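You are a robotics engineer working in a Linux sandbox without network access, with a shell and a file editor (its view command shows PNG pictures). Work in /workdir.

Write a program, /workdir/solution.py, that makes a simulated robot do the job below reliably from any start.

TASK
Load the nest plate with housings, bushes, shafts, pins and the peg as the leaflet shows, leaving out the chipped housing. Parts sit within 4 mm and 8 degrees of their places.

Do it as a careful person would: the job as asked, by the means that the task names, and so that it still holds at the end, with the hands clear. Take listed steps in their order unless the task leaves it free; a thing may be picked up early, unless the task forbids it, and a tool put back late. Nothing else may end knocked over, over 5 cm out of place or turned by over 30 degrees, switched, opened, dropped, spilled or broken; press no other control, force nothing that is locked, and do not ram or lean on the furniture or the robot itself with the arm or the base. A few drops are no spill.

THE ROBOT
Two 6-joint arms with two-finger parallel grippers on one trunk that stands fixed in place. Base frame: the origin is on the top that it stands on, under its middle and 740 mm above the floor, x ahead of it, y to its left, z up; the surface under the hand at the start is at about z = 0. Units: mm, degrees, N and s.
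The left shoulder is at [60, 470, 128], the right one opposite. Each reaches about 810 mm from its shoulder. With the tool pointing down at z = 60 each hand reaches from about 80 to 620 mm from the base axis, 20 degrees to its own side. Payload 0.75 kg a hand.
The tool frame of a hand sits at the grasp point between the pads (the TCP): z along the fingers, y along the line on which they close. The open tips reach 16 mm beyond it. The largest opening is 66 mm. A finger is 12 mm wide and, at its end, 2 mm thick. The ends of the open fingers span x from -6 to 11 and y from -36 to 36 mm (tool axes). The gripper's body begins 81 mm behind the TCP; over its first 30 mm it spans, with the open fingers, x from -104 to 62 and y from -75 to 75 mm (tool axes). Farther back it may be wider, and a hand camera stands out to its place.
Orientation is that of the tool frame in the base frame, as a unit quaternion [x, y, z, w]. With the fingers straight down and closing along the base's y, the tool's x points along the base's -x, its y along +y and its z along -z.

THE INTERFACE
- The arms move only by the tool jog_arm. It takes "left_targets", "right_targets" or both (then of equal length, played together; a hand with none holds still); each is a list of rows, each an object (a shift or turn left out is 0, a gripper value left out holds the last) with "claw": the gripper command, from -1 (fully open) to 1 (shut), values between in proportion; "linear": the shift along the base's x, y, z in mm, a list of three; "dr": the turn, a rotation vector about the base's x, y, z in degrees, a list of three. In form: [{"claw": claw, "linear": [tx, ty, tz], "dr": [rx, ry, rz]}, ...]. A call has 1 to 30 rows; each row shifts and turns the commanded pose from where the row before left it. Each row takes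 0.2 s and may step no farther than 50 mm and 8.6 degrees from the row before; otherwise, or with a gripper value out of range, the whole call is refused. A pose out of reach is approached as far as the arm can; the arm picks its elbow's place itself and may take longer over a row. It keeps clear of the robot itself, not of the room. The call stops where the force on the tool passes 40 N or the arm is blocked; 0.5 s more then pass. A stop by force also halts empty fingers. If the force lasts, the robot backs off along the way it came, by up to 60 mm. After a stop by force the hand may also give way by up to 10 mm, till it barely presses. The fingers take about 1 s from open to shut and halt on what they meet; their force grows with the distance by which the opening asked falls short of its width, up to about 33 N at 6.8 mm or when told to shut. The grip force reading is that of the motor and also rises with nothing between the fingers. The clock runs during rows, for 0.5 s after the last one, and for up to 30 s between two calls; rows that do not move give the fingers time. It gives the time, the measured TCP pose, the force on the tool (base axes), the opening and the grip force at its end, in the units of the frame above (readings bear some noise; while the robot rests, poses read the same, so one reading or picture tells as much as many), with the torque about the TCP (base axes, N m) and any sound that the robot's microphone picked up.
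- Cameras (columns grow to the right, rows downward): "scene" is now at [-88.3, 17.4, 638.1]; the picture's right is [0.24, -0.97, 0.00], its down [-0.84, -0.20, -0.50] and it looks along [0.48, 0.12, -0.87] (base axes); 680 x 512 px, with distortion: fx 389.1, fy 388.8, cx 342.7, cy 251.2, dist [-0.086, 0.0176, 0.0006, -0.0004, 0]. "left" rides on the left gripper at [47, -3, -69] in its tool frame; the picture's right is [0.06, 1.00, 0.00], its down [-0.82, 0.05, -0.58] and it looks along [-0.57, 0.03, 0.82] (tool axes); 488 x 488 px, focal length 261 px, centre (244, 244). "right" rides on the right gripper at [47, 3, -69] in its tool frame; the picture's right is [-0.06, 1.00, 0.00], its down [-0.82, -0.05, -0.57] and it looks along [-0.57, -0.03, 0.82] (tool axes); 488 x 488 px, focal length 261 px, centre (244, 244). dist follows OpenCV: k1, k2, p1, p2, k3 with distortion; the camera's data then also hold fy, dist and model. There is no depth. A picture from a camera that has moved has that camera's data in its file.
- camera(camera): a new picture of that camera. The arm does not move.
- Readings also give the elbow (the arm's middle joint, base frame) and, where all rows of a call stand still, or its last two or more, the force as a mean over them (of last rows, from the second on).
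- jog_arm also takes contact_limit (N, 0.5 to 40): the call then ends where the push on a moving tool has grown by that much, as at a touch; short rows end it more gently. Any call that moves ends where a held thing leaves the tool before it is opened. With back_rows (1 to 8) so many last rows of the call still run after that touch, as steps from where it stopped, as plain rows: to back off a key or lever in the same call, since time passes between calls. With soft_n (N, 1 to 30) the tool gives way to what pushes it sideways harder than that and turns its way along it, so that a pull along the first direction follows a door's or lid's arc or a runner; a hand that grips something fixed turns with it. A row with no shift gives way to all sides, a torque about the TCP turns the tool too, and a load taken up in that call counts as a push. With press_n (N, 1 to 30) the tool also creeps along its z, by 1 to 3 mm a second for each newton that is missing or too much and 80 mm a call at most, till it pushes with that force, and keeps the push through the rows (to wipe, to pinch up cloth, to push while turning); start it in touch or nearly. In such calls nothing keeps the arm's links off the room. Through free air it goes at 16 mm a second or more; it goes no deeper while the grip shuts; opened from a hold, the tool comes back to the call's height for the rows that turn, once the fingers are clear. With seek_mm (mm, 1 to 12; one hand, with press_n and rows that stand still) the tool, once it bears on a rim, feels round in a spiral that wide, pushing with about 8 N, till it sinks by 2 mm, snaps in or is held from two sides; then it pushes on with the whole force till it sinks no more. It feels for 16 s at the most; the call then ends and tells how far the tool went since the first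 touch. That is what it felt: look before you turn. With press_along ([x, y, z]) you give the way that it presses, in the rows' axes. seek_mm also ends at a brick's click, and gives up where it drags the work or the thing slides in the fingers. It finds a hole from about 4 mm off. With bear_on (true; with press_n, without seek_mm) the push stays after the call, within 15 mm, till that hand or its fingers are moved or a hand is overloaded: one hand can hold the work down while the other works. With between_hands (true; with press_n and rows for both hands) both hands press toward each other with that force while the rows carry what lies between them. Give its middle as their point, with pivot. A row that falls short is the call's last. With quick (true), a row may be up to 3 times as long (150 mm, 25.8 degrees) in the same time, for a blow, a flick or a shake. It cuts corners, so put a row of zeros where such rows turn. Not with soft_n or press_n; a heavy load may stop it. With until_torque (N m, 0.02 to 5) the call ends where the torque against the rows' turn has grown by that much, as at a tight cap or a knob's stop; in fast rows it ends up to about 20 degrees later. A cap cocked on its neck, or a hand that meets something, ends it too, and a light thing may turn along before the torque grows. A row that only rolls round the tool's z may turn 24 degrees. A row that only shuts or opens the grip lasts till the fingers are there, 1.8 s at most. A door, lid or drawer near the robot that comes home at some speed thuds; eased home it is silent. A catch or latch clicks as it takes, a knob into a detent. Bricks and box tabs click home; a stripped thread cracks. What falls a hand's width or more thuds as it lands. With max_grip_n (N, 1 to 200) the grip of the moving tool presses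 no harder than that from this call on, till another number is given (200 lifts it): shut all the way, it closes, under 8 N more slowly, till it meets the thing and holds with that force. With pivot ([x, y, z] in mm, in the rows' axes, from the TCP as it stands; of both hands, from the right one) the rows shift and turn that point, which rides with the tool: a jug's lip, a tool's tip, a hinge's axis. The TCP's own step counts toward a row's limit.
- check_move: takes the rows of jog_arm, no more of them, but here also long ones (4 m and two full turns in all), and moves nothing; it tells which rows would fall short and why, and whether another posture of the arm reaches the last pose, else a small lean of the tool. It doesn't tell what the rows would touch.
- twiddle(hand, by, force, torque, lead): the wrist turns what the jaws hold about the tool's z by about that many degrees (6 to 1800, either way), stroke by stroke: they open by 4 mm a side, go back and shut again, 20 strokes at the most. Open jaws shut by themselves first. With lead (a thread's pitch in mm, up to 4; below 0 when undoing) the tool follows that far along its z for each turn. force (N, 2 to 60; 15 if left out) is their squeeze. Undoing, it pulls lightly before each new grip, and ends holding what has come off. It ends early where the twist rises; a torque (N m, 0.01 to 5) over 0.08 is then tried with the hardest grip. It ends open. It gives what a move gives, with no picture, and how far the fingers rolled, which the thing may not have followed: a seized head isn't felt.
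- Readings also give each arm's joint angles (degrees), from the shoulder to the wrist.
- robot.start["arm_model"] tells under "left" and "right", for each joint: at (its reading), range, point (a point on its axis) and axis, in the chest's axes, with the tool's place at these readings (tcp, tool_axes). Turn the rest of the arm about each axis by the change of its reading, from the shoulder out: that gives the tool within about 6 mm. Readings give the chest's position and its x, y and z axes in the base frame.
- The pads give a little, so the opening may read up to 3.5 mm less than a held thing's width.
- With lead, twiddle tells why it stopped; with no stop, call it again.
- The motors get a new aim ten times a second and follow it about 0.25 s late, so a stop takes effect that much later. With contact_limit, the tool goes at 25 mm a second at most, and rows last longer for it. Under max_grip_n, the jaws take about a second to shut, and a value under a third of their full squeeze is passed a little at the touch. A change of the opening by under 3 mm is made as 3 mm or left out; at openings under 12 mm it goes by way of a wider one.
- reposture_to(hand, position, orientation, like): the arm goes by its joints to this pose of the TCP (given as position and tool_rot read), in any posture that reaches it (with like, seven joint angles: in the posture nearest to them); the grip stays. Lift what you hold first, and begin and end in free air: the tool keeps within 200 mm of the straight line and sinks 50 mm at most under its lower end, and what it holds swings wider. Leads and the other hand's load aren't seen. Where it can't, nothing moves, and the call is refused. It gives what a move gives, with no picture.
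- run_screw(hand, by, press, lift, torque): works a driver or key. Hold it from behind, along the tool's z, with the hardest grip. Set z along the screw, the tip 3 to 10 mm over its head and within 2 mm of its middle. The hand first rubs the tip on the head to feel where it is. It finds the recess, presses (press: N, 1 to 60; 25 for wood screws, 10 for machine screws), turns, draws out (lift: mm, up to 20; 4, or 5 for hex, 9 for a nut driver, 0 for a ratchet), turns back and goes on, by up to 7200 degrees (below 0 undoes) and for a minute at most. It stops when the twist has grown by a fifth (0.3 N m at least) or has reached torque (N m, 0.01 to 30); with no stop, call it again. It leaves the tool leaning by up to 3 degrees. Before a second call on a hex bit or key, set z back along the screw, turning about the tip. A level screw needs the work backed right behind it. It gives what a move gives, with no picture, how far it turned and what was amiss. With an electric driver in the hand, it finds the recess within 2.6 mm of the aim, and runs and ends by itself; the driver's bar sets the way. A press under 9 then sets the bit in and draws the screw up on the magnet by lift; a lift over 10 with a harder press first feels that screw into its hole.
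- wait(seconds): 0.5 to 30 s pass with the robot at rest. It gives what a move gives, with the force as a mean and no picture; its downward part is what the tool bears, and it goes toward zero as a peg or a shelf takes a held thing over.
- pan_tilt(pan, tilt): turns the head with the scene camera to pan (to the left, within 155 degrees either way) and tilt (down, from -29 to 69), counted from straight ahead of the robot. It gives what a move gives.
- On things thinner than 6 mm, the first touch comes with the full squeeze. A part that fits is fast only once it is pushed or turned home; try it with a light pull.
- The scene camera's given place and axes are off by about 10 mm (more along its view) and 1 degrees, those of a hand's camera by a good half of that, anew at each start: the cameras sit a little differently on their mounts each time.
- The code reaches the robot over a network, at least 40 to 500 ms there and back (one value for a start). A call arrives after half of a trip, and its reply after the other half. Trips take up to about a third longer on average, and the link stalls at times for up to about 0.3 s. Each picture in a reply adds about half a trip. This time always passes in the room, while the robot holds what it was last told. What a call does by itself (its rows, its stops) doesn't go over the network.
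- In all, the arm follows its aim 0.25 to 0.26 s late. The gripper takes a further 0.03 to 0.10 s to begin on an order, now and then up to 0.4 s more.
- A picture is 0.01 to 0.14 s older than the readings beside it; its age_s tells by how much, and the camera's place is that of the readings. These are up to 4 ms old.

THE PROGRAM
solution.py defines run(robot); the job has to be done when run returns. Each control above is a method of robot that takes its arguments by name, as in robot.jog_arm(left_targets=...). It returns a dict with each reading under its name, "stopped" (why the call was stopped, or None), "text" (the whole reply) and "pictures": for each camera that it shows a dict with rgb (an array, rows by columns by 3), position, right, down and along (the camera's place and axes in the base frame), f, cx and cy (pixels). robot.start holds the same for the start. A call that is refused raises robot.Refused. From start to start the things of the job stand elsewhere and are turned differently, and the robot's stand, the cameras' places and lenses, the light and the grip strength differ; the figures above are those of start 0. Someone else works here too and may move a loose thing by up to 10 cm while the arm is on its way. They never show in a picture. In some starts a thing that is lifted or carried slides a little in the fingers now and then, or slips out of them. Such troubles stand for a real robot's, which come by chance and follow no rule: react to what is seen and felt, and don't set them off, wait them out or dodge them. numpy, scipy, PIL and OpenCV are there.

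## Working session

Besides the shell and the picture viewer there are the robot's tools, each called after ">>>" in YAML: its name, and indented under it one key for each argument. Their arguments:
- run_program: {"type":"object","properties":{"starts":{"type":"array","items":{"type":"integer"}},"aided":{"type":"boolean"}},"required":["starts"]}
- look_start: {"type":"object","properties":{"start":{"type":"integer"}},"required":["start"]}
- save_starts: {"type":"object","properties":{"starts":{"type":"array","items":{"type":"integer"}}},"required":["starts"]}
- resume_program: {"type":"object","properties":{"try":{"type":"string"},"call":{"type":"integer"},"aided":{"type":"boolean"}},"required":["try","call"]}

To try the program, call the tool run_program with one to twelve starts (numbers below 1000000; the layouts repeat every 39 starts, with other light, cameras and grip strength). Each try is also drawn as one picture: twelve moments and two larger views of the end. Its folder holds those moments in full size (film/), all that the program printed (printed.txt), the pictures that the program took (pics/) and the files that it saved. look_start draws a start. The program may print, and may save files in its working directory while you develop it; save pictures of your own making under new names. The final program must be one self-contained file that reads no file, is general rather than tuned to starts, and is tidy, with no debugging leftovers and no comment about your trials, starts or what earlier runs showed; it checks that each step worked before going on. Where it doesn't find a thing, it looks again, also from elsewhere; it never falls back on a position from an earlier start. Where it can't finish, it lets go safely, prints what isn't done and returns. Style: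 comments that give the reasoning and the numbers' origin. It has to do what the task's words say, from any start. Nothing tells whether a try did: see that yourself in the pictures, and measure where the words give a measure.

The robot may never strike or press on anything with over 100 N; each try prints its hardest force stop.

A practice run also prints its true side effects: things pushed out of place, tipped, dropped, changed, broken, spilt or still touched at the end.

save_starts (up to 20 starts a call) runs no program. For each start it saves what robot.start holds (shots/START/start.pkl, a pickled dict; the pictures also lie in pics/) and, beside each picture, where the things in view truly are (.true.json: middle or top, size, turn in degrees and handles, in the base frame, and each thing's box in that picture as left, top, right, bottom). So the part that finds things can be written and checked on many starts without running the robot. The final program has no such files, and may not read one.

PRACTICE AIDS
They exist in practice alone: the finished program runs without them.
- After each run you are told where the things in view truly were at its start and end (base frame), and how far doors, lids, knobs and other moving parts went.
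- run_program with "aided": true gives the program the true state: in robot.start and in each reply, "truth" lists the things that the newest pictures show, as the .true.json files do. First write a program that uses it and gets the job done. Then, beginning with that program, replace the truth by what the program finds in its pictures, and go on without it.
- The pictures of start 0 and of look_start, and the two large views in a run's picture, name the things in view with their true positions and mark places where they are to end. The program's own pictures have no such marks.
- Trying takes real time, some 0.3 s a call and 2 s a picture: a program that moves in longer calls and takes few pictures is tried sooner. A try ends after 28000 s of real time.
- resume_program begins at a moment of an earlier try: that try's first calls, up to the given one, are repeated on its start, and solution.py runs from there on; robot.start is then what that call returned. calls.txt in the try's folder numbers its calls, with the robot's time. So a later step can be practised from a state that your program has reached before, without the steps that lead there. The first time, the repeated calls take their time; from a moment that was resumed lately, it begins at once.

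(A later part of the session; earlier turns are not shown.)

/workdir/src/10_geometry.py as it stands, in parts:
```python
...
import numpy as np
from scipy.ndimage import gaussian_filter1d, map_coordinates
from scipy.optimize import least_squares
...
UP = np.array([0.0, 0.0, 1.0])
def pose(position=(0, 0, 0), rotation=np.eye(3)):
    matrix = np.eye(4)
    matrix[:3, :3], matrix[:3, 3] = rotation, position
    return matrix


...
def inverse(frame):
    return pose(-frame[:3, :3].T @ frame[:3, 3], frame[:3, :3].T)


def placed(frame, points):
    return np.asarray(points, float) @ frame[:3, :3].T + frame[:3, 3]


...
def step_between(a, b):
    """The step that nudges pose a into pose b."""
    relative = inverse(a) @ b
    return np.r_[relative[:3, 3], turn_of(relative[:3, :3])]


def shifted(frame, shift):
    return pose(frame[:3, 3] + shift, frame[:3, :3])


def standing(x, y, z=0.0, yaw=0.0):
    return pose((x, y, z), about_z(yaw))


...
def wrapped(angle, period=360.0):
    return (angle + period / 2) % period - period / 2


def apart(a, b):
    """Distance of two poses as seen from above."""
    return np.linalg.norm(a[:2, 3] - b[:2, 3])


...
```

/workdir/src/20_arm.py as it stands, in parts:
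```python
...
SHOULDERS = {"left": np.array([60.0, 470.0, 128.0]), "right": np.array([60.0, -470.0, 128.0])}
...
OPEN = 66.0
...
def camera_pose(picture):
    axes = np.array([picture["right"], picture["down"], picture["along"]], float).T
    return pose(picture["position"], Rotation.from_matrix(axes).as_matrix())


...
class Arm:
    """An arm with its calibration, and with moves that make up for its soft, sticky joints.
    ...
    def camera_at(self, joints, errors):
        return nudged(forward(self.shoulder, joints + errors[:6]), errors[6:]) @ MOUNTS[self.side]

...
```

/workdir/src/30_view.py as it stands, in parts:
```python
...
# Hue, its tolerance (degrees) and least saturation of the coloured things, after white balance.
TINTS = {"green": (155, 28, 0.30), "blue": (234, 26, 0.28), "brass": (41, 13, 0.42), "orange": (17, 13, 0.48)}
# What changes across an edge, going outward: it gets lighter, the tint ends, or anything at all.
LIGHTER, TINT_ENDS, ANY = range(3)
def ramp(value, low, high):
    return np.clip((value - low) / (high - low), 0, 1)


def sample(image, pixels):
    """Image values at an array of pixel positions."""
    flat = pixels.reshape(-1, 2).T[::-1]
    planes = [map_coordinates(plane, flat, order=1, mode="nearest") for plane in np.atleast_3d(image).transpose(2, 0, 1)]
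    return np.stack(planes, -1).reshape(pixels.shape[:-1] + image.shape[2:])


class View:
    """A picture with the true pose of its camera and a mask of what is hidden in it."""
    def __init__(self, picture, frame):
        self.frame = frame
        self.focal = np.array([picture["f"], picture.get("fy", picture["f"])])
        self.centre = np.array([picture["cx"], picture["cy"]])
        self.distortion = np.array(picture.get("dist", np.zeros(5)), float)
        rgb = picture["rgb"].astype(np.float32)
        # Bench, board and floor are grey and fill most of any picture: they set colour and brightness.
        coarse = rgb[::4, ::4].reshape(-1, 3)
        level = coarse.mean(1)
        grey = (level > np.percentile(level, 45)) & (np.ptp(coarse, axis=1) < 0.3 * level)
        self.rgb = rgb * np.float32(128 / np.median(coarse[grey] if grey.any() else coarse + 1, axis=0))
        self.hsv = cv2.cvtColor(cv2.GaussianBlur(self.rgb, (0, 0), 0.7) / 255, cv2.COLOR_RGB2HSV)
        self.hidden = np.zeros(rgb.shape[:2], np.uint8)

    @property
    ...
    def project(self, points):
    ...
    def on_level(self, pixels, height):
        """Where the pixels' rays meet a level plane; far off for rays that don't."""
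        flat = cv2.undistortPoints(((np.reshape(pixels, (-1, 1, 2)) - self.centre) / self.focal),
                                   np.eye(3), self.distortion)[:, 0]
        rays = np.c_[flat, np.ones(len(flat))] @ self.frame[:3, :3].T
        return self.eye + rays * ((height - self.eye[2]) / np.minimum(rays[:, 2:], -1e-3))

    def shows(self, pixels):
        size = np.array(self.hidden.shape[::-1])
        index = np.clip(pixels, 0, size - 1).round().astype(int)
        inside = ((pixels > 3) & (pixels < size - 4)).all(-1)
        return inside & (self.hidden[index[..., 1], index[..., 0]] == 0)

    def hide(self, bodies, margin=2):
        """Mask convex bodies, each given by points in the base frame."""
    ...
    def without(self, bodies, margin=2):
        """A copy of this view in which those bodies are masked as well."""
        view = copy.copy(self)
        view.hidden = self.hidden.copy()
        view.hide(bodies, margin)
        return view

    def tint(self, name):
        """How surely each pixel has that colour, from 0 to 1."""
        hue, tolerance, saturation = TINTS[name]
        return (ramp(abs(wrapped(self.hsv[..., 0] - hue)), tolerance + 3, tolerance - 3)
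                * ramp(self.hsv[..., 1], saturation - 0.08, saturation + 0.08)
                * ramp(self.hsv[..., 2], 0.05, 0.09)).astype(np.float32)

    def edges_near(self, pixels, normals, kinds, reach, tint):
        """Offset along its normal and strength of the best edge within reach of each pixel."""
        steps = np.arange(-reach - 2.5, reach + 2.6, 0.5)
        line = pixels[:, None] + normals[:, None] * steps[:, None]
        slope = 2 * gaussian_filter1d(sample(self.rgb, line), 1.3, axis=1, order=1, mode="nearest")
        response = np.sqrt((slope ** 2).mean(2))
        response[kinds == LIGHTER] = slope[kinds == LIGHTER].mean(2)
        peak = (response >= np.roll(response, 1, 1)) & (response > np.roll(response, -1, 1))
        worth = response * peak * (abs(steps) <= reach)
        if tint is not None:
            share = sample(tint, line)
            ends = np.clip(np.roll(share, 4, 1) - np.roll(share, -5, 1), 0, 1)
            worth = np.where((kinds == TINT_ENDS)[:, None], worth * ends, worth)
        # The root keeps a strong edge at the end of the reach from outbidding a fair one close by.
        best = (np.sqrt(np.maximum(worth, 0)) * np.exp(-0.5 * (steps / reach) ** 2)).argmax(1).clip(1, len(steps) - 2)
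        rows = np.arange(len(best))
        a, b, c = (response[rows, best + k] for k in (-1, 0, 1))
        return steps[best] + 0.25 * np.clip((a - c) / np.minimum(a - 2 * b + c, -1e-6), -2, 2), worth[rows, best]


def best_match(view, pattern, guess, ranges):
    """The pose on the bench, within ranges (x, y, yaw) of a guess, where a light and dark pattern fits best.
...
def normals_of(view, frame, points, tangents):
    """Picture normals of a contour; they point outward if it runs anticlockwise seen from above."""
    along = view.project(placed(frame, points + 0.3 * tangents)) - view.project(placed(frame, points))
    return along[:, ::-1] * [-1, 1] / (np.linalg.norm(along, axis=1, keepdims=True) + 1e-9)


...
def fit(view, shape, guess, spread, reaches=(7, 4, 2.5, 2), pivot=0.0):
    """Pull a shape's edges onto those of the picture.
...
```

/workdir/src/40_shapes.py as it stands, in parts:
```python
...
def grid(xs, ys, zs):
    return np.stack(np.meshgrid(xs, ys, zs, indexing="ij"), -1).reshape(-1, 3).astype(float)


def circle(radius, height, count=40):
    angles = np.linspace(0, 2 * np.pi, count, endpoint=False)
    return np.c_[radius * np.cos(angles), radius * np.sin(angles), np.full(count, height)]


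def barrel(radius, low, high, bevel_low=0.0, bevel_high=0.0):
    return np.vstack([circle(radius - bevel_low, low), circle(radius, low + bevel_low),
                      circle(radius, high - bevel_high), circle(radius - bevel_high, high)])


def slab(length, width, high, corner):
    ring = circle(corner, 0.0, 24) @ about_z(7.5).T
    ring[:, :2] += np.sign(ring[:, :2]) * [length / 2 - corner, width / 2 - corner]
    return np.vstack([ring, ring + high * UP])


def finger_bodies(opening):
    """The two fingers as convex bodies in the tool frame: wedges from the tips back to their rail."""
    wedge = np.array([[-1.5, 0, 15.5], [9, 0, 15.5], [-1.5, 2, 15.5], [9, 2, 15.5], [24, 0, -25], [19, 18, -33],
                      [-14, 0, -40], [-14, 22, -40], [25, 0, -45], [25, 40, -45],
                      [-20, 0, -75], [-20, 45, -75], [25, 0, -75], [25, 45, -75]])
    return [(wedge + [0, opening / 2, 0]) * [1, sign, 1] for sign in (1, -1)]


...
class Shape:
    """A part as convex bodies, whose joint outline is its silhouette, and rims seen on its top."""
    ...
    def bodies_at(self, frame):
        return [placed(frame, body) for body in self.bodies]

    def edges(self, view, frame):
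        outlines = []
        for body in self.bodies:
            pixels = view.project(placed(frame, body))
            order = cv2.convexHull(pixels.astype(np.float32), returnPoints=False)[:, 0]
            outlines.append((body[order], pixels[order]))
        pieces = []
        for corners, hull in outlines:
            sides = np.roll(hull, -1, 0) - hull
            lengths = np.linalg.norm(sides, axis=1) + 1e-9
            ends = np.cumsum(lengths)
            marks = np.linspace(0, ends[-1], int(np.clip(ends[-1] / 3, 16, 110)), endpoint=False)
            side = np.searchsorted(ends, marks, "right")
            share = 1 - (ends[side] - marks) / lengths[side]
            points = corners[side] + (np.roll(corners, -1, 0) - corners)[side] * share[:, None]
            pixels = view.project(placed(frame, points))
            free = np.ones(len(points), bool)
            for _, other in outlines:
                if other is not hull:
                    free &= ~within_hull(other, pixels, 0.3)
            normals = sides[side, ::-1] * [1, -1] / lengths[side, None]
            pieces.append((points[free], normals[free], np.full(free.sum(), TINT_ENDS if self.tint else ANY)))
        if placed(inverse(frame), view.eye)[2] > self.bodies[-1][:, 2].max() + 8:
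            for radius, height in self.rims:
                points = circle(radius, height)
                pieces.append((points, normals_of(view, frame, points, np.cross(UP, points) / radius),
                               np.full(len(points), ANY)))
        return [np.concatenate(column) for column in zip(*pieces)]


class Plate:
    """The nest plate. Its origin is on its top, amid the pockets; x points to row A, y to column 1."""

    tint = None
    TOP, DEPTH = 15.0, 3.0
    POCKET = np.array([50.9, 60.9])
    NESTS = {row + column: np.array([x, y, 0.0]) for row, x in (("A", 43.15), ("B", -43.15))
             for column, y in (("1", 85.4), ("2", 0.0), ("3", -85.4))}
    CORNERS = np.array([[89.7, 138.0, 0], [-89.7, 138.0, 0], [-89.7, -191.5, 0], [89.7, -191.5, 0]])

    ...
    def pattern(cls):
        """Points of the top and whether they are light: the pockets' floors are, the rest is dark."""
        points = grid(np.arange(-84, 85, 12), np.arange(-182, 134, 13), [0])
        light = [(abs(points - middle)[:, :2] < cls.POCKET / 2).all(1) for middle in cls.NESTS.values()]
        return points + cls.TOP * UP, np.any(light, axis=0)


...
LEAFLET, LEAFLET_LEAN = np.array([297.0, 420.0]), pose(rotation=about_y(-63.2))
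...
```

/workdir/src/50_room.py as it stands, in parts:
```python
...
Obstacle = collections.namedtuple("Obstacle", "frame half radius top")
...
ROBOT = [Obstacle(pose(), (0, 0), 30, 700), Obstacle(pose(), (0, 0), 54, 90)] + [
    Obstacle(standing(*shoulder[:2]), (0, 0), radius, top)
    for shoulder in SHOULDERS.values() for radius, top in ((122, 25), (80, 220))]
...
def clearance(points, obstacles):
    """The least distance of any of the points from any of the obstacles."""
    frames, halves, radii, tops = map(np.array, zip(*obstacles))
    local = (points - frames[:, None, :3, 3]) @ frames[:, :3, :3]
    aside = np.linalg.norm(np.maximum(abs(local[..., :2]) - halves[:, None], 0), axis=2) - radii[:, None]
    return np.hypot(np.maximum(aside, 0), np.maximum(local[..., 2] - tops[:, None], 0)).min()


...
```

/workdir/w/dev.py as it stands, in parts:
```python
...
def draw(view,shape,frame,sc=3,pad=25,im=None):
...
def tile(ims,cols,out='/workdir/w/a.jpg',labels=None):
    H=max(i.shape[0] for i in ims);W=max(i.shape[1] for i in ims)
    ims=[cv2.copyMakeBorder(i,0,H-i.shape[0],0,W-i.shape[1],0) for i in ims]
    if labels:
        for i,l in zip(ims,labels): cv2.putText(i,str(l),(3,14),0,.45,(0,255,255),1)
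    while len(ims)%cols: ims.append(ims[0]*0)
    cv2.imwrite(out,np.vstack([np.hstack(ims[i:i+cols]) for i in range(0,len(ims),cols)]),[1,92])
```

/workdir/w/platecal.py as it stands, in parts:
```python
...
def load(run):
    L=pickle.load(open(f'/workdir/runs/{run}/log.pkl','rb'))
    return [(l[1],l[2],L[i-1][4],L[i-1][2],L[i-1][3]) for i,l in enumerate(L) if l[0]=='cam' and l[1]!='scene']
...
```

```bash
cd /workdir
python3 - <<'E'
s=open('/workdir/src/40_shapes.py').read()
s+='''# grip: the height on the part where the pads take it. width: what lies between them there.
# period: the turn after which the part looks the same, or 0 if it is round.
Kind = collections.namedtuple("Kind", "name shape height grip width period")
FLANGE = slab(57.6, 47.5, 4.7, 8)
GREEN = Kind("green housing", Shape("green", [FLANGE, barrel(20.3, 4.7, 20, 0, 1)], [(13.2, 18.6)]), 20, 16, 40.6, 180)
BLUE = Kind("blue housing", Shape("blue", [FLANGE, barrel(18.3, 4.7, 23, 0, 1.3)], [(13.5, 21)]), 23, 17, 36.6, 180)
BUSH = Kind("bush", Shape("brass", [barrel(12.4, 0, 14.4, 0.7), barrel(16.8, 14.4, 22, 0, 0.55)], [(9, 21.3)]),
            22, 19, 33.6, 0)
SHAFT = Kind("shaft", Shape("dark", [barrel(7.9, 0, 66, 1.2, 1.2)], []), 66, 48, 16, 0)
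PIN = Kind("pin", Shape(None, [barrel(12.5, 0, 57, 0.8, 1.5)], [(11.3, 56.8)]), 57, 41, 25, 0)
PEG = Kind("peg", Shape("orange", [barrel(6.7, 0, 14.7, 0.9), barrel(10.7, 14.7, 34, 1.5, 1.5)], []), 34, 26, 21.4, 0)
# The shafts' rack and the peg's stand only have to be kept clear of.
RACK = Kind("rack", Shape("yellow", [slab(170, 100, 19.5, 1)], []), 19.5, 0, 100, 180)
STAND = Kind("stand", Shape("dark", [slab(50, 40, 15, 1)], []), 15, 0, 40, 180)


'''
open('/workdir/src/40_shapes.py','w').write(s)
E
cat >> w/dev.py <<'E'
class FakeRobot:
    start=pickle.load(open('/workdir/shots/0/start.pkl','rb'))
def hand_view(D,h):
    side,tag,q,w,p,truth=h;a=Arm(FakeRobot,side);a.errors=D['errors'][side];a.joints=q
    v=View(p,a.camera_at(q,a.errors));v.hide([placed(a.tool,b) for b in finger_bodies(w)]);v.tool=a.tool;return v
def truth_kind(t):
    n=t['name']
    if 'housing' in n: return GREEN if t['size'][2]<21.5 else BLUE
    return {'flanged bush':BUSH,'steel shaft':SHAFT,'thick pin':PIN,'ready peg':PEG,'pin stand':RACK,'peg stand':STAND}.get(n)
def truth_frame(t): return standing(*t['centre'][:2],t['foot_top_z'][0],t['yaw'])
def datasets(pat='00[89]'): 
    for f in sorted(glob.glob(f'/workdir/runs/{pat}*/data.pkl')): yield f.split('/')[3],pickle.load(open(f,'rb'))
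E
cat > w/c1.py <<'E'
exec(open('/workdir/w/dev.py').read())
HS=collections.defaultdict(list);ims=[]
for name,D in datasets():
    E=collections.defaultdict(list)
    for h in D['hand']:
        v=hand_view(D,h)
        for t in h[5] or []:
            k=truth_kind(t)
            if k is None: continue
            F=truth_frame(t)
            if k in(RACK,STAND) and name.endswith('t28'): print(t)
            pts=np.vstack(k.shape.bodies_at(F));uv=v.project(pts)
            if v.shows(uv).mean()<.99 or np.linalg.norm(v.eye-F[:3,3])>450: continue
            if k in(GREEN,BLUE,BUSH,PEG):
                f=fit(v,k.shape,F,[5,5,5,.3,.3,3])
                if f.support>.7: E[h[0]].append(f.frame[:3,3]-F[:3,3]);F=f.frame
            m=np.zeros(v.hidden.shape,np.uint8);cv2.fillConvexPoly(m,cv2.convexHull(v.project(k.shape.bodies_at(F)[-1]).astype(np.int32)),1);m=cv2.erode(m,np.ones((5,5)))>0
            if m.any(): HS[k.name].append(np.percentile(v.hsv[m],[15,50,85],axis=0).T.ravel())
    print(name,*[(s,len(e),np.mean(e,0),np.std(e,0)) for s,e in E.items()])
    for side in SHOULDERS:
        h=[h for h in D['hand'] if h[0]==side][-1];v=hand_view(D,h)
        im=np.clip(v.rgb*1.3,0,255).astype(np.uint8)[...,::-1]
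        for s in(1,-1):
            P=np.array([[-1.5,0,15.5],[9,0,15.5],[9,2,15.5]])+[0,h[3]/2,0];uv=v.project(placed(v.tool,P*[1,s,1]));c=uv.mean(0).round().astype(int)
            cr=cv2.resize(im[c[1]-24:c[1]+24,c[0]-20:c[0]+20],None,fx=4,fy=4,interpolation=cv2.INTER_CUBIC)
            for u in (uv-c+[20.5,24.5])*4-.5: cv2.circle(cr,tuple(u.round().astype(int).tolist()),2,(0,0,255),-1)
            ims.append(cr[::-1,::-1].copy())
tile(ims,8)
for k,v in HS.items(): print(k,len(v),'\n  lo',np.percentile(v,3,axis=0),'\n  hi',np.percentile(v,97,axis=0))
E
python3 w/c1.py
```

```text
008_start1 ('left', 9, array([-1.02,  3.33,  0.97]), array([0.97, 1.35, 1.99])) ('right', 5, array([ 2.22,  2.49, -1.16]), array([1.39, 3.21, 2.61]))
008_start11 ('left', 10, array([-1.43, -2.66, -2.2 ]), array([1.96, 2.05, 1.41])) ('right', 9, array([-2.32, -2.04, -1.26]), array([1.35, 0.96, 2.78]))
008_start19 ('left', 17, array([ 3.09,  0.03, -1.39]), array([2.77, 1.42, 2.07])) ('right', 8, array([ 2.99,  0.27, -0.37]), array([1.44, 1.27, 1.23]))
008_start2 ('left', 12, array([ 1.6 , -5.57, -0.66]), array([2.17, 1.79, 1.42])) ('right', 5, array([-0.37, -2.65, -2.41]), array([1.03, 1.37, 2.12]))
{'name': 'pin stand', 'centre': [295.0, -375.0, 10.0], 'size': [170.0, 100.0, 20.0], 'yaw': -90.0, 'tilt': 0, 'foot_top_z': [0.0, 20.0]}
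{'name': 'peg stand', 'centre': [485.0, -365.0, 7.0], 'size': [50.0, 40.0, 14.0], 'yaw': -90.0, 'tilt': 0, 'foot_top_z': [0.0, 14.0]}
{'name': 'pin stand', 'centre': [295.0, -375.0, 10.0], 'size': [170.0, 100.0, 20.0], 'yaw': -90.0, 'tilt': 0, 'foot_top_z': [0.0, 20.0]}
{'name': 'pin stand', 'centre': [295.0, -375.0, 10.0], 'size': [170.0, 100.0, 20.0], 'yaw': -90.0, 'tilt': 0, 'foot_top_z': [0.0, 20.0]}
{'name': 'peg stand', 'centre': [485.0, -365.0, 7.0], 'size': [50.0, 40.0, 14.0], 'yaw': -90.0, 'tilt': 0, 'foot_top_z': [0.0, 14.0]}
{'name': 'pin stand', 'centre': [295.0, -375.0, 10.0], 'size': [170.0, 100.0, 20.0], 'yaw': -90.0, 'tilt': 0, 'foot_top_z': [0.0, 20.0]}
{'name': 'pin stand', 'centre': [295.0, -375.0, 10.0], 'size': [170.0, 100.0, 20.0], 'yaw': -90.0, 'tilt': 0, 'foot_top_z': [0.0, 20.0]}
{'name': 'pin stand', 'centre': [295.0, -375.0, 10.0], 'size': [170.0, 100.0, 20.0], 'yaw': -90.0, 'tilt': 0, 'foot_top_z': [0.0, 20.0]}
{'name': 'pin stand', 'centre': [295.0, -375.0, 10.0], 'size': [170.0, 100.0, 20.0], 'yaw': -90.0, 'tilt': 0, 'foot_top_z': [0.0, 20.0]}
{'name': 'pin stand', 'centre': [295.0, -375.0, 10.0], 'size': [170.0, 100.0, 20.0], 'yaw': -90.0, 'tilt': 0, 'foot_top_z': [0.0, 20.0]}
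{'name': 'pin stand', 'centre': [295.0, -375.0, 10.0], 'size': [170.0, 100.0, 20.0], 'yaw': -90.0, 'tilt': 0, 'foot_top_z': [0.0, 20.0]}
{'name': 'peg stand', 'centre': [485.0, -365.0, 7.0], 'size': [50.0, 40.0, 14.0], 'yaw': -90.0, 'tilt': 0, 'foot_top_z': [0.0, 14.0]}
{'name': 'pin stand', 'centre': [295.0, -375.0, 10.0], 'size': [170.0, 100.0, 20.0], 'yaw': -90.0, 'tilt': 0, 'foot_top_z': [0.0, 20.0]}
{'name': 'peg stand', 'centre': [485.0, -365.0, 7.0], 'size': [50.0, 40.0, 14.0], 'yaw': -90.0, 'tilt': 0, 'foot_top_z': [0.0, 14.0]}
{'name': 'pin stand', 'centre': [295.0, -375.0, 10.0], 'size': [170.0, 100.0, 20.0], 'yaw': -90.0, 'tilt': 0, 'foot_top_z': [0.0, 20.0]}
{'name': 'peg stand', 'centre': [485.0, -365.0, 7.0], 'size': [50.0, 40.0, 14.0], 'yaw': -90.0, 'tilt': 0, 'foot_top_z': [0.0, 14.0]}
{'name': 'pin stand', 'centre': [295.0, -375.0, 10.0], 'size': [170.0, 100.0, 20.0], 'yaw': -90.0, 'tilt': 0, 'foot_top_z': [0.0, 20.0]}
{'name': 'pin stand', 'centre': [295.0, -375.0, 10.0], 'size': [170.0, 100.0, 20.0], 'yaw': -90.0, 'tilt': 0, 'foot_top_z': [0.0, 20.0]}
{'name': 'peg stand', 'centre': [485.0, -365.0, 7.0], 'size': [50.0, 40.0, 14.0], 'yaw': -90.0, 'tilt': 0, 'foot_top_z': [0.0, 14.0]}
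008_start28 ('left', 14, array([ 0.25, -2.48, -0.29]), array([2.52, 1.63, 1.36])) ('right', 8, array([-2.1 , -2.94, -1.17]), array([0.82, 0.61, 2.12]))
008_start34 ('left', 11, array([ 1.01,  2.71, -1.3 ]), array([2.52, 1.35, 1.44])) ('right', 9, array([3.41, 1.74, 0.26]), array([2.04, 1.77, 2.17]))
green housing 41 
  lo [152.92 160.06 162.64   0.05   0.43   0.6    0.18   0.32   0.51] 
  hi [159.47 163.45 198.12   0.74   0.82   0.9    0.25   0.45   0.76]
bush 48 
  lo [33.11 40.36 41.01  0.29  0.6   0.74  0.13  0.34  0.38] 
  hi [41.23 46.19 54.44  0.74  0.79  0.9   0.32  0.64  0.74]
shaft 17 
  lo [44.25 46.13 48.12  0.02  0.17  0.67  0.09  0.13  0.23] 
  hi [ 46.68  48.32 228.48   0.37   0.69   0.9    0.23   0.33   0.63]
blue housing 28 
  lo [223.6  233.53 234.89   0.03   0.2    0.46   0.13   0.19   0.32] 
  hi [234.19 235.67 244.91   0.64   0.74   0.82   0.23   0.31   0.57]
peg 16 
  lo [18.81 20.3  21.85  0.28  0.67  0.76  0.41  0.49  0.64] 
  hi [22.54 25.3  29.7   0.76  0.81  0.85  0.74  0.86  0.92]
pin 34 
  lo [16.19 31.75 70.4   0.    0.01  0.02  0.26  0.3   0.39] 
  hi [201.   253.66 323.83   0.02   0.05   0.15   0.42   0.63   0.96]
stand 7 
  lo [165.25 219.77 224.81   0.02   0.07   0.1    0.06   0.16   0.18] 
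  hi [217.77 227.08 250.89   0.06   0.09   0.11   0.18   0.2    0.3 ]
```

View /workdir/w/a.jpg

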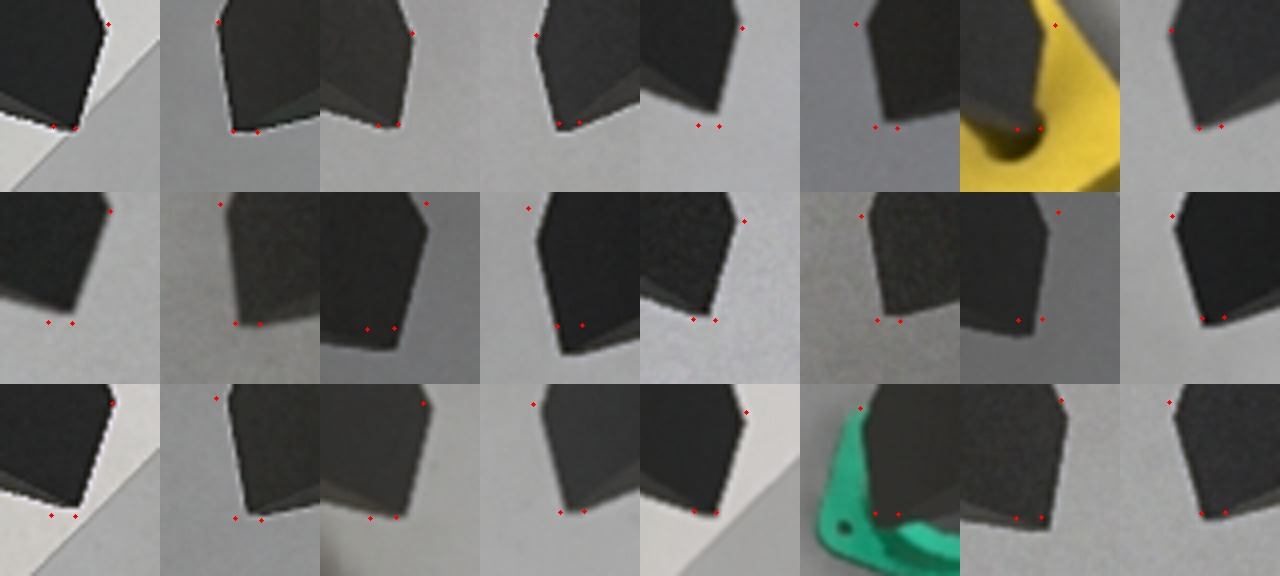

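```bash
cd /workdir && cat > w/c2.py <<'E'
exec(open('/workdir/w/dev.py').read())
class Tips:
    tint=None
    def __init__(s,w,g): s.w=w;s.g=g
    def edges(s,view,frame):
        g=s.g
        line=np.array([[g[0],0,5],[g[1],0,15.5],[g[2],0,15.5],[g[3],8,0]])+[0,s.w/2+g[4],0]
        P=[];T=[]
        for sg in(1,-1):
            for a,b in zip(line,line[1:]):
                P+=list(np.linspace(a,b,12)[1:-1]*[1,sg,1]);T+=[(b-a)/np.linalg.norm(b-a)*[1,sg,1]*sg]*10
        P=np.array(P);return P,normals_of(view,frame,P,np.array(T)),np.full(len(P),LIGHTER)
Vs=[]
for name,D in datasets():
    for side in SHOULDERS:
        for h in [h for h in D['hand'] if h[0]==side][-3:]:
            v=hand_view(D,h);v.hidden[:]=0;Vs.append((name,side,v,h[3]))
def run(g):
    R=[fit(v,Tips(w,g),v.tool,[2,2,2,.3,.3,.3],(9,5,3,2)) for n,s,v,w in Vs];return R
for e in(9,10.5,12,13.5,15):
    R=run([-3.2,-1.5,9,e,0]);print(e,np.mean([r.support for r in R]),np.median([step_between(v[2].tool,r.frame) for v,r in zip(Vs,R)],0))
def cost(g):
    out=[]
    for (n,s,v,w),r in zip(Vs,R):
        f=fit(v,Tips(w,g),r.frame,[2,2,2,.01,.01,.01],(3,2));P,N,K=Tips(w,g).edges(v,f.frame);o,st=v.edges_near(v.project(placed(f.frame,P)),N,K,2.5,None);out.append(o)
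    return np.median(out,0)
R=run([-3.2,-1.5,9,12,0]);print(cost([-3.2,-1.5,9,12,0]).reshape(6,10))
tile([draw(v[2],Tips(v[3],[-3.2,-1.5,9,12,0]),r.frame,3,10) for v,r in list(zip(Vs,R))[:6:3]],1)
E
python3 w/c2.py
```

```text
9 0.18935185185185185 [-0.89  0.05  1.64  0.   -0.01 -0.  ]
10.5 0.17453703703703705 [-0.46 -0.09  1.94  0.   -0.01  0.  ]
12 0.1773148148148148 [ 0.07 -0.2   2.2   0.   -0.   -0.  ]
13.5 0.1986111111111111 [-0.42  0.02  1.93 -0.01 -0.01  0.01]
15 0.18472222222222226 [-0.48 -0.04  1.86  0.   -0.    0.01]
[[-0.43 -0.66 -0.22 -0.4  -0.21 -0.38 -0.94 -0.21 -0.13  0.23]
 [-0.16 -0.15 -0.1  -0.08 -0.53 -0.21 -0.19 -0.09 -0.06 -0.09]
 [ 0.01 -0.55 -0.23 -0.47 -0.25 -0.07 -0.15 -0.4  -0.11 -0.06]
 [-0.2  -0.31 -0.18 -0.13 -0.15 -0.14 -0.47 -0.11 -0.19 -0.14]
 [-0.17 -0.12 -0.19 -0.16 -0.11 -0.03 -0.13 -0.14 -0.03 -0.3 ]
 [ 0.28 -0.65 -0.91 -1.06 -1.33 -0.6  -0.12  0.02  0.09 -0.03]]
```

```bash
cd /workdir && sed -i 's/\[1,sg,1\]\*sg\]\*10/[1,sg,1]*-sg]*10/' w/c2.py && python3 w/c2.py
```

```text
9 0.798611111111111 [ 0.81 -0.19  0.25 -0.04  0.04  0.02]
10.5 0.7912037037037037 [ 0.95 -0.19 -0.03 -0.09  0.01  0.16]
12 0.9722222222222222 [ 0.64 -0.2  -0.14 -0.12  0.17  0.11]
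13.5 0.7254629629629631 [ 0.53 -0.2  -0.13 -0.11  0.01  0.14]
15 0.6814814814814815 [ 0.65 -0.16 -0.09 -0.12  0.03  0.08]
[[-0.03 -0.03 -0.09 -0.08 -0.11 -0.14 -0.13 -0.14 -0.22 -0.23]
 [ 0.05  0.11  0.12  0.07  0.09  0.06  0.02  0.03 -0.02  0.09]
 [-0.01  0.09  0.   -0.05  0.03 -0.   -0.1  -0.16 -0.22 -0.21]
 [-0.14 -0.2  -0.19 -0.2  -0.17 -0.16 -0.19 -0.15 -0.2  -0.18]
 [ 0.15  0.1   0.15  0.1   0.08  0.1   0.11  0.09  0.1   0.11]
 [-0.04  0.13  0.07  0.04  0.01 -0.05 -0.13 -0.14 -0.22 -0.25]]
```

```bash
cd /workdir && python3 - <<'E'
s=open('/workdir/src/40_shapes.py').read()
s=s.replace('''class Plate:
''','''class Fingertips:
    """The outline of the two open fingers' ends, in the tool frame."""

    tint = None

    def edges(self, view, frame):
        line = np.array([[-2.7, 0, 5], [-0.9, 0, 15.4], [9.6, 0, 15.4], [12.6, 8, 0]]) + [0, OPEN / 2, 0]
        sides = [(a, b) for path in (line[::-1], line * [1, -1, 1]) for a, b in zip(path, path[1:])]
        points = np.vstack([np.linspace(a, b, 12)[1:-1] for a, b in sides])
        tangents = np.repeat([(b - a) / np.linalg.norm(b - a) for a, b in sides], 10, axis=0)
        return points, normals_of(view, frame, points, tangents), np.full(len(points), LIGHTER)


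class Socket:
    """The light rim of the READY socket; its origin is in the middle of the mouth."""

    tint = None

    def edges(self, view, frame):
        points = np.vstack([circle(12.7, 0.0), circle(7.5, -0.8)])
        tangents = np.cross(UP, points) / np.repeat([-12.7, 7.5], 40)[:, None]
        return points, normals_of(view, frame, points, tangents), np.full(len(points), LIGHTER)


class Plate:
''')
s=s.replace("[[-1.5, 0, 15.5], [9, 0, 15.5], [-1.5, 2, 15.5], [9, 2, 15.5], [24, 0, -25], [19, 18, -33],","[[-1, 0, 15.5], [9.6, 0, 15.5], [-1, 2, 15.5], [9.6, 2, 15.5], [25, 0, -25], [19, 22, -30],")
a=s.index("# grip: the height on the part")
s=s[:a]+'''# grip: the height on the part where the pads take it. width: what lies between them there.
# period: the turn after which the part looks the same, or 0 if it is round.
Kind = collections.namedtuple("Kind", "name tint shape height grip width period")
FLANGE = slab(57.6, 47.5, 4.7, 8)
GREEN = Kind("green housing", "green", Shape("green", [FLANGE, barrel(20.3, 4.7, 20, 0, 1)], [(13.2, 18.6)]),
             20, 16, 40.6, 180)
BLUE = Kind("blue housing", "blue", Shape("blue", [FLANGE, barrel(18.3, 4.7, 23, 0, 1.3)], [(13.5, 21)]),
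            23, 17, 36.6, 180)
BUSH = Kind("bush", "brass", Shape("brass", [barrel(12.4, 0, 14.4, 0.7), barrel(16.8, 14.4, 22, 0, 0.55)], [(9, 21.3)]),
            22, 19, 33.6, 0)
SHAFT = Kind("shaft", "dark", Shape(None, [barrel(7.9, 0, 66, 1.2, 1.2)], []), 66, 48, 15.8, 0)
PIN = Kind("pin", None, Shape(None, [barrel(12.5, 0, 57, 0.8, 1.5)], [(11.3, 56.8)]), 57, 41, 25, 0)
PEG = Kind("peg", "orange", Shape("orange", [barrel(6.7, 0, 14.7, 0.9), barrel(10.7, 14.7, 34, 1.5, 1.5)], []),
           34, 26, 21.4, 0)
# The shafts' rack and the peg's stand only have to be kept clear of. The rack is as yellow as brass.
RACK = Kind("rack", "brass", Shape("brass", [slab(170, 100, 20, 1)], []), 20, 0, 100, 180)
STAND = Kind("stand", "dark", Shape(None, [slab(50, 40, 14, 1)], []), 14, 0, 40, 180)


'''
s=s.replace('''    def edges(self, view, frame):
        outlines = []''','''    def above(self, height):
        """What shows of the part when it stands in a hole up to that height."""
        return Shape(self.tint, [np.maximum(body, [-np.inf, -np.inf, height]) for body in self.bodies], self.rims)

    def edges(self, view, frame):
        outlines = []''')
open('/workdir/src/40_shapes.py','w').write(s)
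s=open('/workdir/src/30_view.py').read()
s=s.replace('''"blue": (234, 26, 0.28), "brass": (41, 13, 0.42), "orange": (17, 13, 0.48)}''','''"blue": (234, 26, 0.28), "brass": (44, 13, 0.42), "orange": (18, 13, 0.48)}''')
s=s.replace('''        hue, tolerance, saturation = TINTS[name]
''','''        if name == "dark":
            return (ramp(self.hsv[..., 2], 0.30, 0.22) * (1 - self.tint("blue")) * (1 - self.tint("green")))
        hue, tolerance, saturation = TINTS[name]
''')
open('/workdir/src/30_view.py','w').write(s)
E
cat > w/c3.py <<'E'
exec(open('/workdir/w/dev.py').read())
ims=[];labs=[]
K={'pin':PIN,'shaft':SHAFT}[sys.argv[1]]
for name,D in datasets():
    V=[(View(p,camera_pose(p)),t) for p,t in D['scene'][:1]]+[(hand_view(D,h),h[5]) for h in D['hand'][::-1]]
    n=0
    for i,(v,T) in enumerate(V):
        for t in [t for t in T or [] if truth_kind(t) is K][:3 if i==0 else 1]:
            F=truth_frame(t);uv=v.project(np.vstack(K.shape.bodies_at(F)))
            if v.shows(uv).mean()<.99 or n>=11 or (i and np.linalg.norm(v.eye-F[:3,3])>480): continue
            c=uv.mean(0).astype(int);r=int(np.ptp(uv,axis=0).max()*.6+12)
            im=cv2.getRectSubPix(np.clip(v.rgb,0,255).astype(np.uint8),(2*r,2*r),tuple(c.astype(float)))[...,::-1]
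            im=cv2.resize(im,(110,110),interpolation=cv2.INTER_CUBIC);ims.append(im if i==0 else im[::-1,::-1].copy());n+=1
    ims+=[ims[0]*0]*(11-n)
tile(ims,11)
E
python3 w/c3.py pin
```

```text
(no output)
```

View /workdir/w/a.jpg

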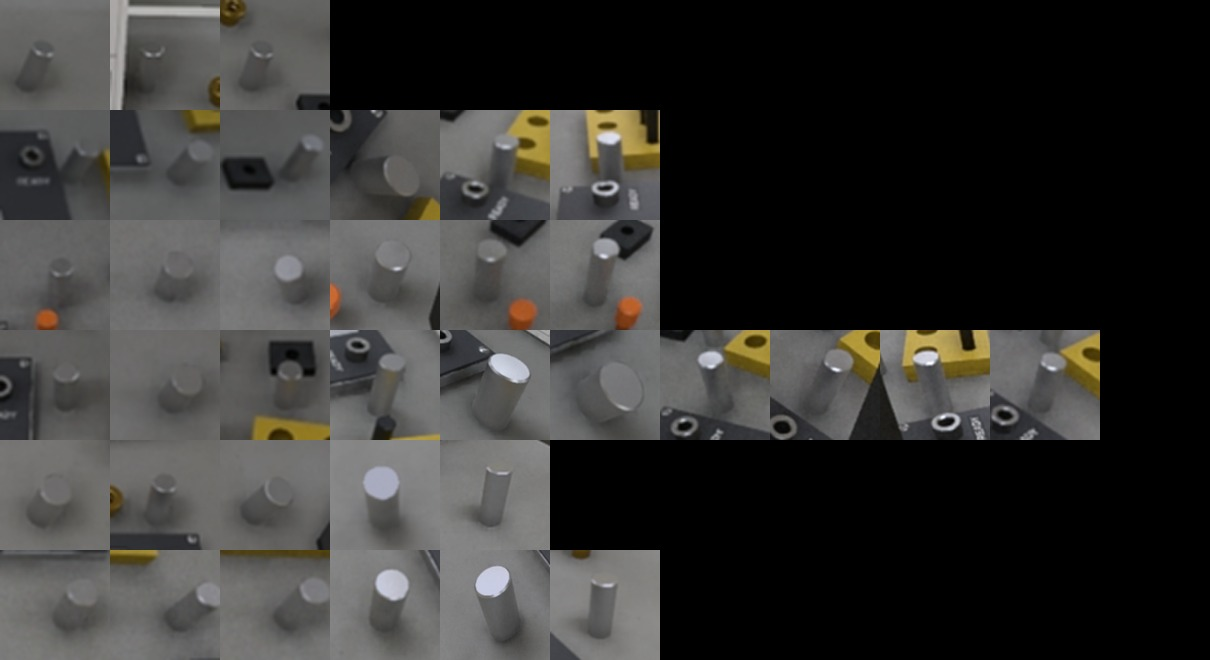

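```bash
cd /workdir && cat > src/65_finding.py <<'E'
# ---------------------------------------------------------------- finding parts


def cover(view, tint, bodies):
    """Share of the bodies' visible picture that has the tint, and share of their picture that is visible."""
    points = np.vstack([body.mean(0) + share * (body - body.mean(0)) for body in bodies for share in (0.55, 0.8)])
    pixels = view.project(points)
    seen = view.shows(pixels)
    return (sample(view.tint(tint), pixels) * seen).sum() / max(seen.sum(), 1), seen.mean()


def alignment(view, slopes, points, normals):
    """How much more the picture changes across an outline than along it: 0 for grain, up to 1."""
    pixels = view.project(points)
    seen = view.shows(pixels)
    columns, rows = np.moveaxis((pixels * seen[..., None]).round().astype(int), -1, 0)
    slope = slopes[rows, columns]
    lead = abs((slope * normals).sum(-1)) - abs((slope * normals[:, ::-1] * [1, -1]).sum(-1))
    return (np.clip(lead / 2.5, -1, 1) * seen).sum(-1) / np.maximum(seen.sum(-1), 0.75 * len(normals))


def slopes_of(view, blur):
    brightness = view.rgb.mean(2)
    return blur * np.stack([gaussian_filter(brightness, blur, order) for order in ((0, 1), (1, 0))], -1)


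def seeds(view, kind, rest, xs, ys):
    """Poses on a grid where the picture looks like a part in that rest pose, the likeliest first."""
    spots = grid(xs, ys, [0]).reshape(len(xs), len(ys), 3)
    body = np.vstack(kind.shape.bodies_at(rest))
    if kind.tint:
        pixels = view.project(spots + body.mean(0))
        share = sample(view.tint(kind.tint), pixels) * view.shows(pixels)
        score, least = gaussian_filter(share, max(kind.width, kind.height / 2) / 3 / (xs[1] - xs[0])), 0.15
    else:
        # Bare steel is as grey as the bench; only its outline tells. That changes little within a tile.
        distance = np.linalg.norm(spots.mean((0, 1)) - view.eye)
        slopes = slopes_of(view, np.clip(1.5 * view.focal[0] / distance, 1, 2.5))
        score, least = np.zeros(spots.shape[:2]), 0.2
        for i, j in itertools.product(range(0, len(xs), 16), range(0, len(ys), 16)):
            tile = spots[i:i + 16, j:j + 16]
            if view.shows(view.project(tile)).any():
                points, normals, _ = kind.shape.edges(view, shifted(rest, tile.mean((0, 1))))
                thin = slice(None, None, 1 + len(points) // 60)
                score[i:i + 16, j:j + 16] = alignment(
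                    view, slopes, tile[:, :, None] + placed(rest, points[thin]), normals[thin])
    peaks = (score == maximum_filter(score, 9)) & (score > least)
    return [shifted(rest, spot) for spot in spots[peaks][np.argsort(-score[peaks])]]


def rating(view, kind, found):
    """How surely a fit shows that kind of part; real ones get over 0.45."""
    if found.count < 12:
        return 0.0
    if kind.tint:
        share, seen = cover(view, kind.tint, kind.shape.bodies_at(found.frame))
        return found.support * ramp(share, 0.2, 0.55) * ramp(seen, 0.2, 0.5)
    points, normals, _ = kind.shape.edges(view, found.frame)
    pixels = view.project(placed(found.frame, kind.shape.bodies[0] * [0.5, 0.5, 1]))
    _, saturation, value = np.median(sample(view.hsv, pixels), axis=0)
    steel = ramp(saturation, 0.3, 0.2) * ramp(value, 0.2, 0.27)
    return alignment(view, slopes_of(view, 1.0), placed(found.frame, points), normals) * steel


def measure(view, kind, guess, known_yaw=False):
    """Fit a part that rests near a guess; returns the fit and its rating."""
    scale = view.focal[0] / np.linalg.norm(guess[:3, 3] - view.eye)
    reaches = np.maximum(np.array([8, 5, 3, 1.5, 1]) * scale, [4, 3, 2.5, 2, 2])
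    spread = [8, 8, 1.5, 0.05, 0.05, 15 if kind.period else 0.01]
    yaws = range(0, 180, 30) if kind.period and not known_yaw else [0]
    found = max((fit(view, kind.shape, guess @ standing(0, 0, 0, yaw), spread, reaches) for yaw in yaws),
                key=lambda candidate: candidate.support)
    return found, rating(view, kind, found)


E
sed -i 's/from scipy.ndimage import gaussian_filter1d, map_coordinates/from scipy.ndimage import gaussian_filter, gaussian_filter1d, map_coordinates, maximum_filter/' src/10_geometry.py
python3 - <<'E'
s=open('/workdir/src/30_view.py').read()
a=s.index("    def tint(self");b=s.index("    def edges_near")
s=s[:a]+'''    def tint(self, name):
        """How surely each pixel has that colour, from 0 to 1."""
        if name not in self.tints:
            hue, saturation, value = self.hsv.transpose(2, 0, 1)
            if name == "dark":
                share = ramp(value, 0.30, 0.22) * (1 - self.tint("blue")) * (1 - self.tint("green"))
            else:
                middle, tolerance, least = TINTS[name]
                share = (ramp(abs(wrapped(hue - middle)), tolerance + 3, tolerance - 3)
                         * ramp(saturation, least - 0.08, least + 0.08) * ramp(value, 0.05, 0.09))
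            self.tints[name] = share.astype(np.float32)
        return self.tints[name]

'''+s[b:]
s=s.replace("        self.hidden = np.zeros(rgb.shape[:2], np.uint8)\n","        self.hidden, self.tints = np.zeros(rgb.shape[:2], np.uint8), {}\n")
open('/workdir/src/30_view.py','w').write(s)
E
cat > w/c4.py <<'E'
exec(open('/workdir/w/dev.py').read())
import time,json
def all_truth(name,D):
    T={}
    lists=[t for p,t in D['scene']]+[h[5] for h in D['hand']]
    for l in lists:
        for t in l or []:
            k=truth_kind(t)
            if k: T[(k.name,tuple(t['centre']))]=(k,truth_frame(t))
    return list(T.values())
def scene_views(D):
    V=[View(p,camera_pose(p)) for p,t in D['scene']]
    F,c=best_match(V[0],Plate.pattern(),D['plate'],(32,32,0))
    f=fit(V[0],Plate(),shifted(F,15*UP),[10,10,10,.5,.5,3],(4,2.5,2,2))
    fix=inverse(V[0].frame)@D['plate']@inverse(f.frame)@V[0].frame
    for v in V: v.frame=v.frame@fix
    return V
if __name__=='__main__':
  R=collections.defaultdict(list)
  for name,D in datasets():
    T=all_truth(name,D);V=scene_views(D)+[hand_view(D,h) for h in D['hand'] if h[1]=='sweep']
    leaf=placed(D['leaf']@LEAFLET_LEAN,grid([-8,305],[-218,218],[0]));plate=placed(D['plate'],np.vstack([Plate.CORNERS,Plate.CORNERS-15*UP]))
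    rob=[placed(o.frame,barrel(o.radius,0,min(o.top,500))) for o in ROBOT]
    obs=ROBOT+[Obstacle(*D['wall']),Obstacle(D['plate']@standing(0,-27),(90,165),0,50),Obstacle(D['leaf']@standing(96,0),(96,210),0,50)]
    rack=[F for k,F in T if k is RACK]
    for i,v in enumerate(V):
        v=v.without([leaf]);
        for K in (RACK,GREEN,BLUE,BUSH,PEG,SHAFT,STAND,PIN):
            t0=time.time();u=v
            if K.tint=='dark': u=v.without([plate]+rob)
            if K is BUSH and rack: u=v.without(RACK.shape.bodies_at(rack[0]))
            if i<3: xs,ys=np.arange(-50,760,3.),np.arange(-760,760,3.)
            else: c=v.on_level([244,200],0)[0];xs,ys=c[0]+np.arange(-240,240,3.),c[1]+np.arange(-240,240,3.)
            S=[s for s in seeds(u,K,pose(),xs,ys) if clearance(s[None,:3,3],obs)>8 and min(apart(s,pose(p)) for p in SHOULDERS.values())<760][:10]
            hit=set()
            for s in S:
                f,r=measure(u,K,s);d=[apart(F,f.frame) if k is K else 1e9 for k,F in T];j=np.argmin(d)
                R[K.name,i<3,d[j]<18].append((r,name,i,f.frame[:2,3].round(),d[j]))
                if d[j]<18: hit.add(j)
            for j,(k,F) in enumerate(T):
                if k is K and j not in hit and xs[0]<F[0,3]<xs[-1] and ys[0]<F[1,3]<ys[-1] and u.shows(u.project(np.vstack(K.shape.bodies_at(F)))).mean()>.8: R[K.name,i<3,True].append((-1,name,i,F[:2,3],0))
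            R[K.name,i<3,'t'].append(time.time()-t0)
  for K in (RACK,GREEN,BLUE,BUSH,PEG,SHAFT,STAND,PIN):
    for sc in(True,False):
        a=sorted(R[K.name,sc,True],key=lambda r:r[0]);b=sorted(R[K.name,sc,False],key=lambda r:-r[0])
        print(K.name,'scene' if sc else 'hand','t',np.mean(R[K.name,sc,'t']).round(2),'true',len(a),np.array([r[0] for r in a[:9]]),'false',len(b),np.array([r[0] for r in b[:7]]),'err',np.mean([r[4] for r in a]).round(1))
  pickle.dump(dict(R),open('w/R.pkl','wb'))
E
time python3 w/c4.py
```

```text
rack scene t 0.09 true 12 [0.89 0.94 0.96 0.96 0.97 0.98 0.98 0.99 1.  ] false 26 [0.97 0.94 0.58 0.   0.   0.   0.  ] err 5.2
rack hand t 0.02 true 4 [0.59 0.95 1.   1.  ] false 25 [0.78 0.58 0.56 0.47 0.38 0.37 0.1 ] err 8.7
green housing scene t 0.17 true 57 [0.47 0.48 0.52 0.53 0.53 0.57 0.61 0.61 0.61] false 4 [0.9  0.89 0.87 0.36] err 5.4
green housing hand t 0.04 true 38 [0.29 0.29 0.31 0.34 0.35 0.35 0.36 0.36 0.37] false 15 [0.9  0.45 0.45 0.41 0.39 0.39 0.38] err 7.8
blue housing scene t 0.15 true 45 [0.35 0.37 0.43 0.46 0.47 0.47 0.5  0.5  0.52] false 8 [0.45 0.25 0.13 0.09 0.08 0.07 0.06] err 7.3
blue housing hand t 0.03 true 32 [-1.   -1.    0.17  0.23  0.25  0.25  0.25  0.27  0.28] false 8 [0.3  0.27 0.27 0.26 0.26 0.24 0.22] err 10.7
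bush scene t 0.04 true 47 [0.   0.41 0.5  0.55 0.64 0.69 0.76 0.83 0.84] false 13 [0.56 0.55 0.53 0.53 0.47 0.45 0.43] err 6.3
bush hand t 0.01 true 34 [0.21 0.22 0.22 0.31 0.39 0.4  0.43 0.46 0.56] false 8 [0.29 0.29 0.24 0.2  0.2  0.17 0.12] err 6.7
peg scene t 0.02 true 15 [0.62 0.65 0.7  0.88 0.95 1.   1.   1.   1.  ] false 0 [] err 6.1
peg hand t 0.01 true 12 [0.53 0.87 0.96 1.   1.   1.   1.   1.   1.  ] false 1 [0.14] err 4.2
shaft scene t 0.06 true 36 [-1 -1 -1 -1 -1 -1 -1 -1 -1] false 146 [0.95 0.89 0.86 0.85 0.84 0.81 0.81] err 10.0
shaft hand t 0.01 true 21 [-1.   -1.    0.08  0.62  0.66  0.67  0.71  0.71  0.71] false 107 [0.63 0.62 0.6  0.6  0.57 0.54 0.54] err 7.2
stand scene t 0.25 true 11 [0.92 0.95 1.   1.   1.   1.   1.   1.   1.  ] false 151 [1.   1.   0.8  0.76 0.71 0.7  0.68] err 5.9
stand hand t 0.05 true 10 [0.5  0.6  0.97 1.   1.   1.   1.   1.   1.  ] false 101 [1.   0.77 0.58 0.38 0.37 0.37 0.37] err 7.1
pin scene t 0.79 true 48 [-1 -1 -1 -1 -1 -1 -1 -1 -1] false 149 [0.71 0.62 0.55 0.54 0.51 0.5  0.5 ] err 3.6
pin hand t 0.24 true 26 [0.17 0.29 0.41 0.5  0.51 0.57 0.58 0.6  0.68] false 573 [0.97 0.92 0.89 0.87 0.85 0.81 0.77] err 5.4
real	0m54.066s
user	0m54.013s
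sys	0m0.268s
```

```bash
cd /workdir && cat > w/c5.py <<'E'
exec(open('/workdir/w/c4.py').read().split("if __name__")[0])
R=pickle.load(open('w/R.pkl','rb'));DD=dict(datasets());SV={}
def view(name,i):
    D=DD[name]
    if name not in SV: SV[name]=scene_views(D)+[hand_view(D,h) for h in D['hand'] if h[1]=='sweep']
    return SV[name][i]
ims=[];labs=[]
for K,sc,tr in eval(sys.argv[1]):
    L=sorted(R[K.name,sc,tr],key=lambda r:r[0] if tr else -r[0])[:8]
    for r,name,i,xy,d in L:
        v=view(name,i);f,rr=measure(v,K,standing(*xy));im=draw(v,K.shape,f.frame,150,14);ims.append(im);labs.append(f'{name[9:]}/{i} {r:.2f} {rr:.2f}')
    while len(ims)%8: ims.append(ims[0]*0);labs.append('')
tile(ims,8,labels=labs)
E
python3 w/c5.py "[(GREEN,False,True),(BLUE,True,True),(PIN,True,True),(PIN,True,False),(PIN,False,False),(SHAFT,True,False)]"
```

```text
(no output)
```

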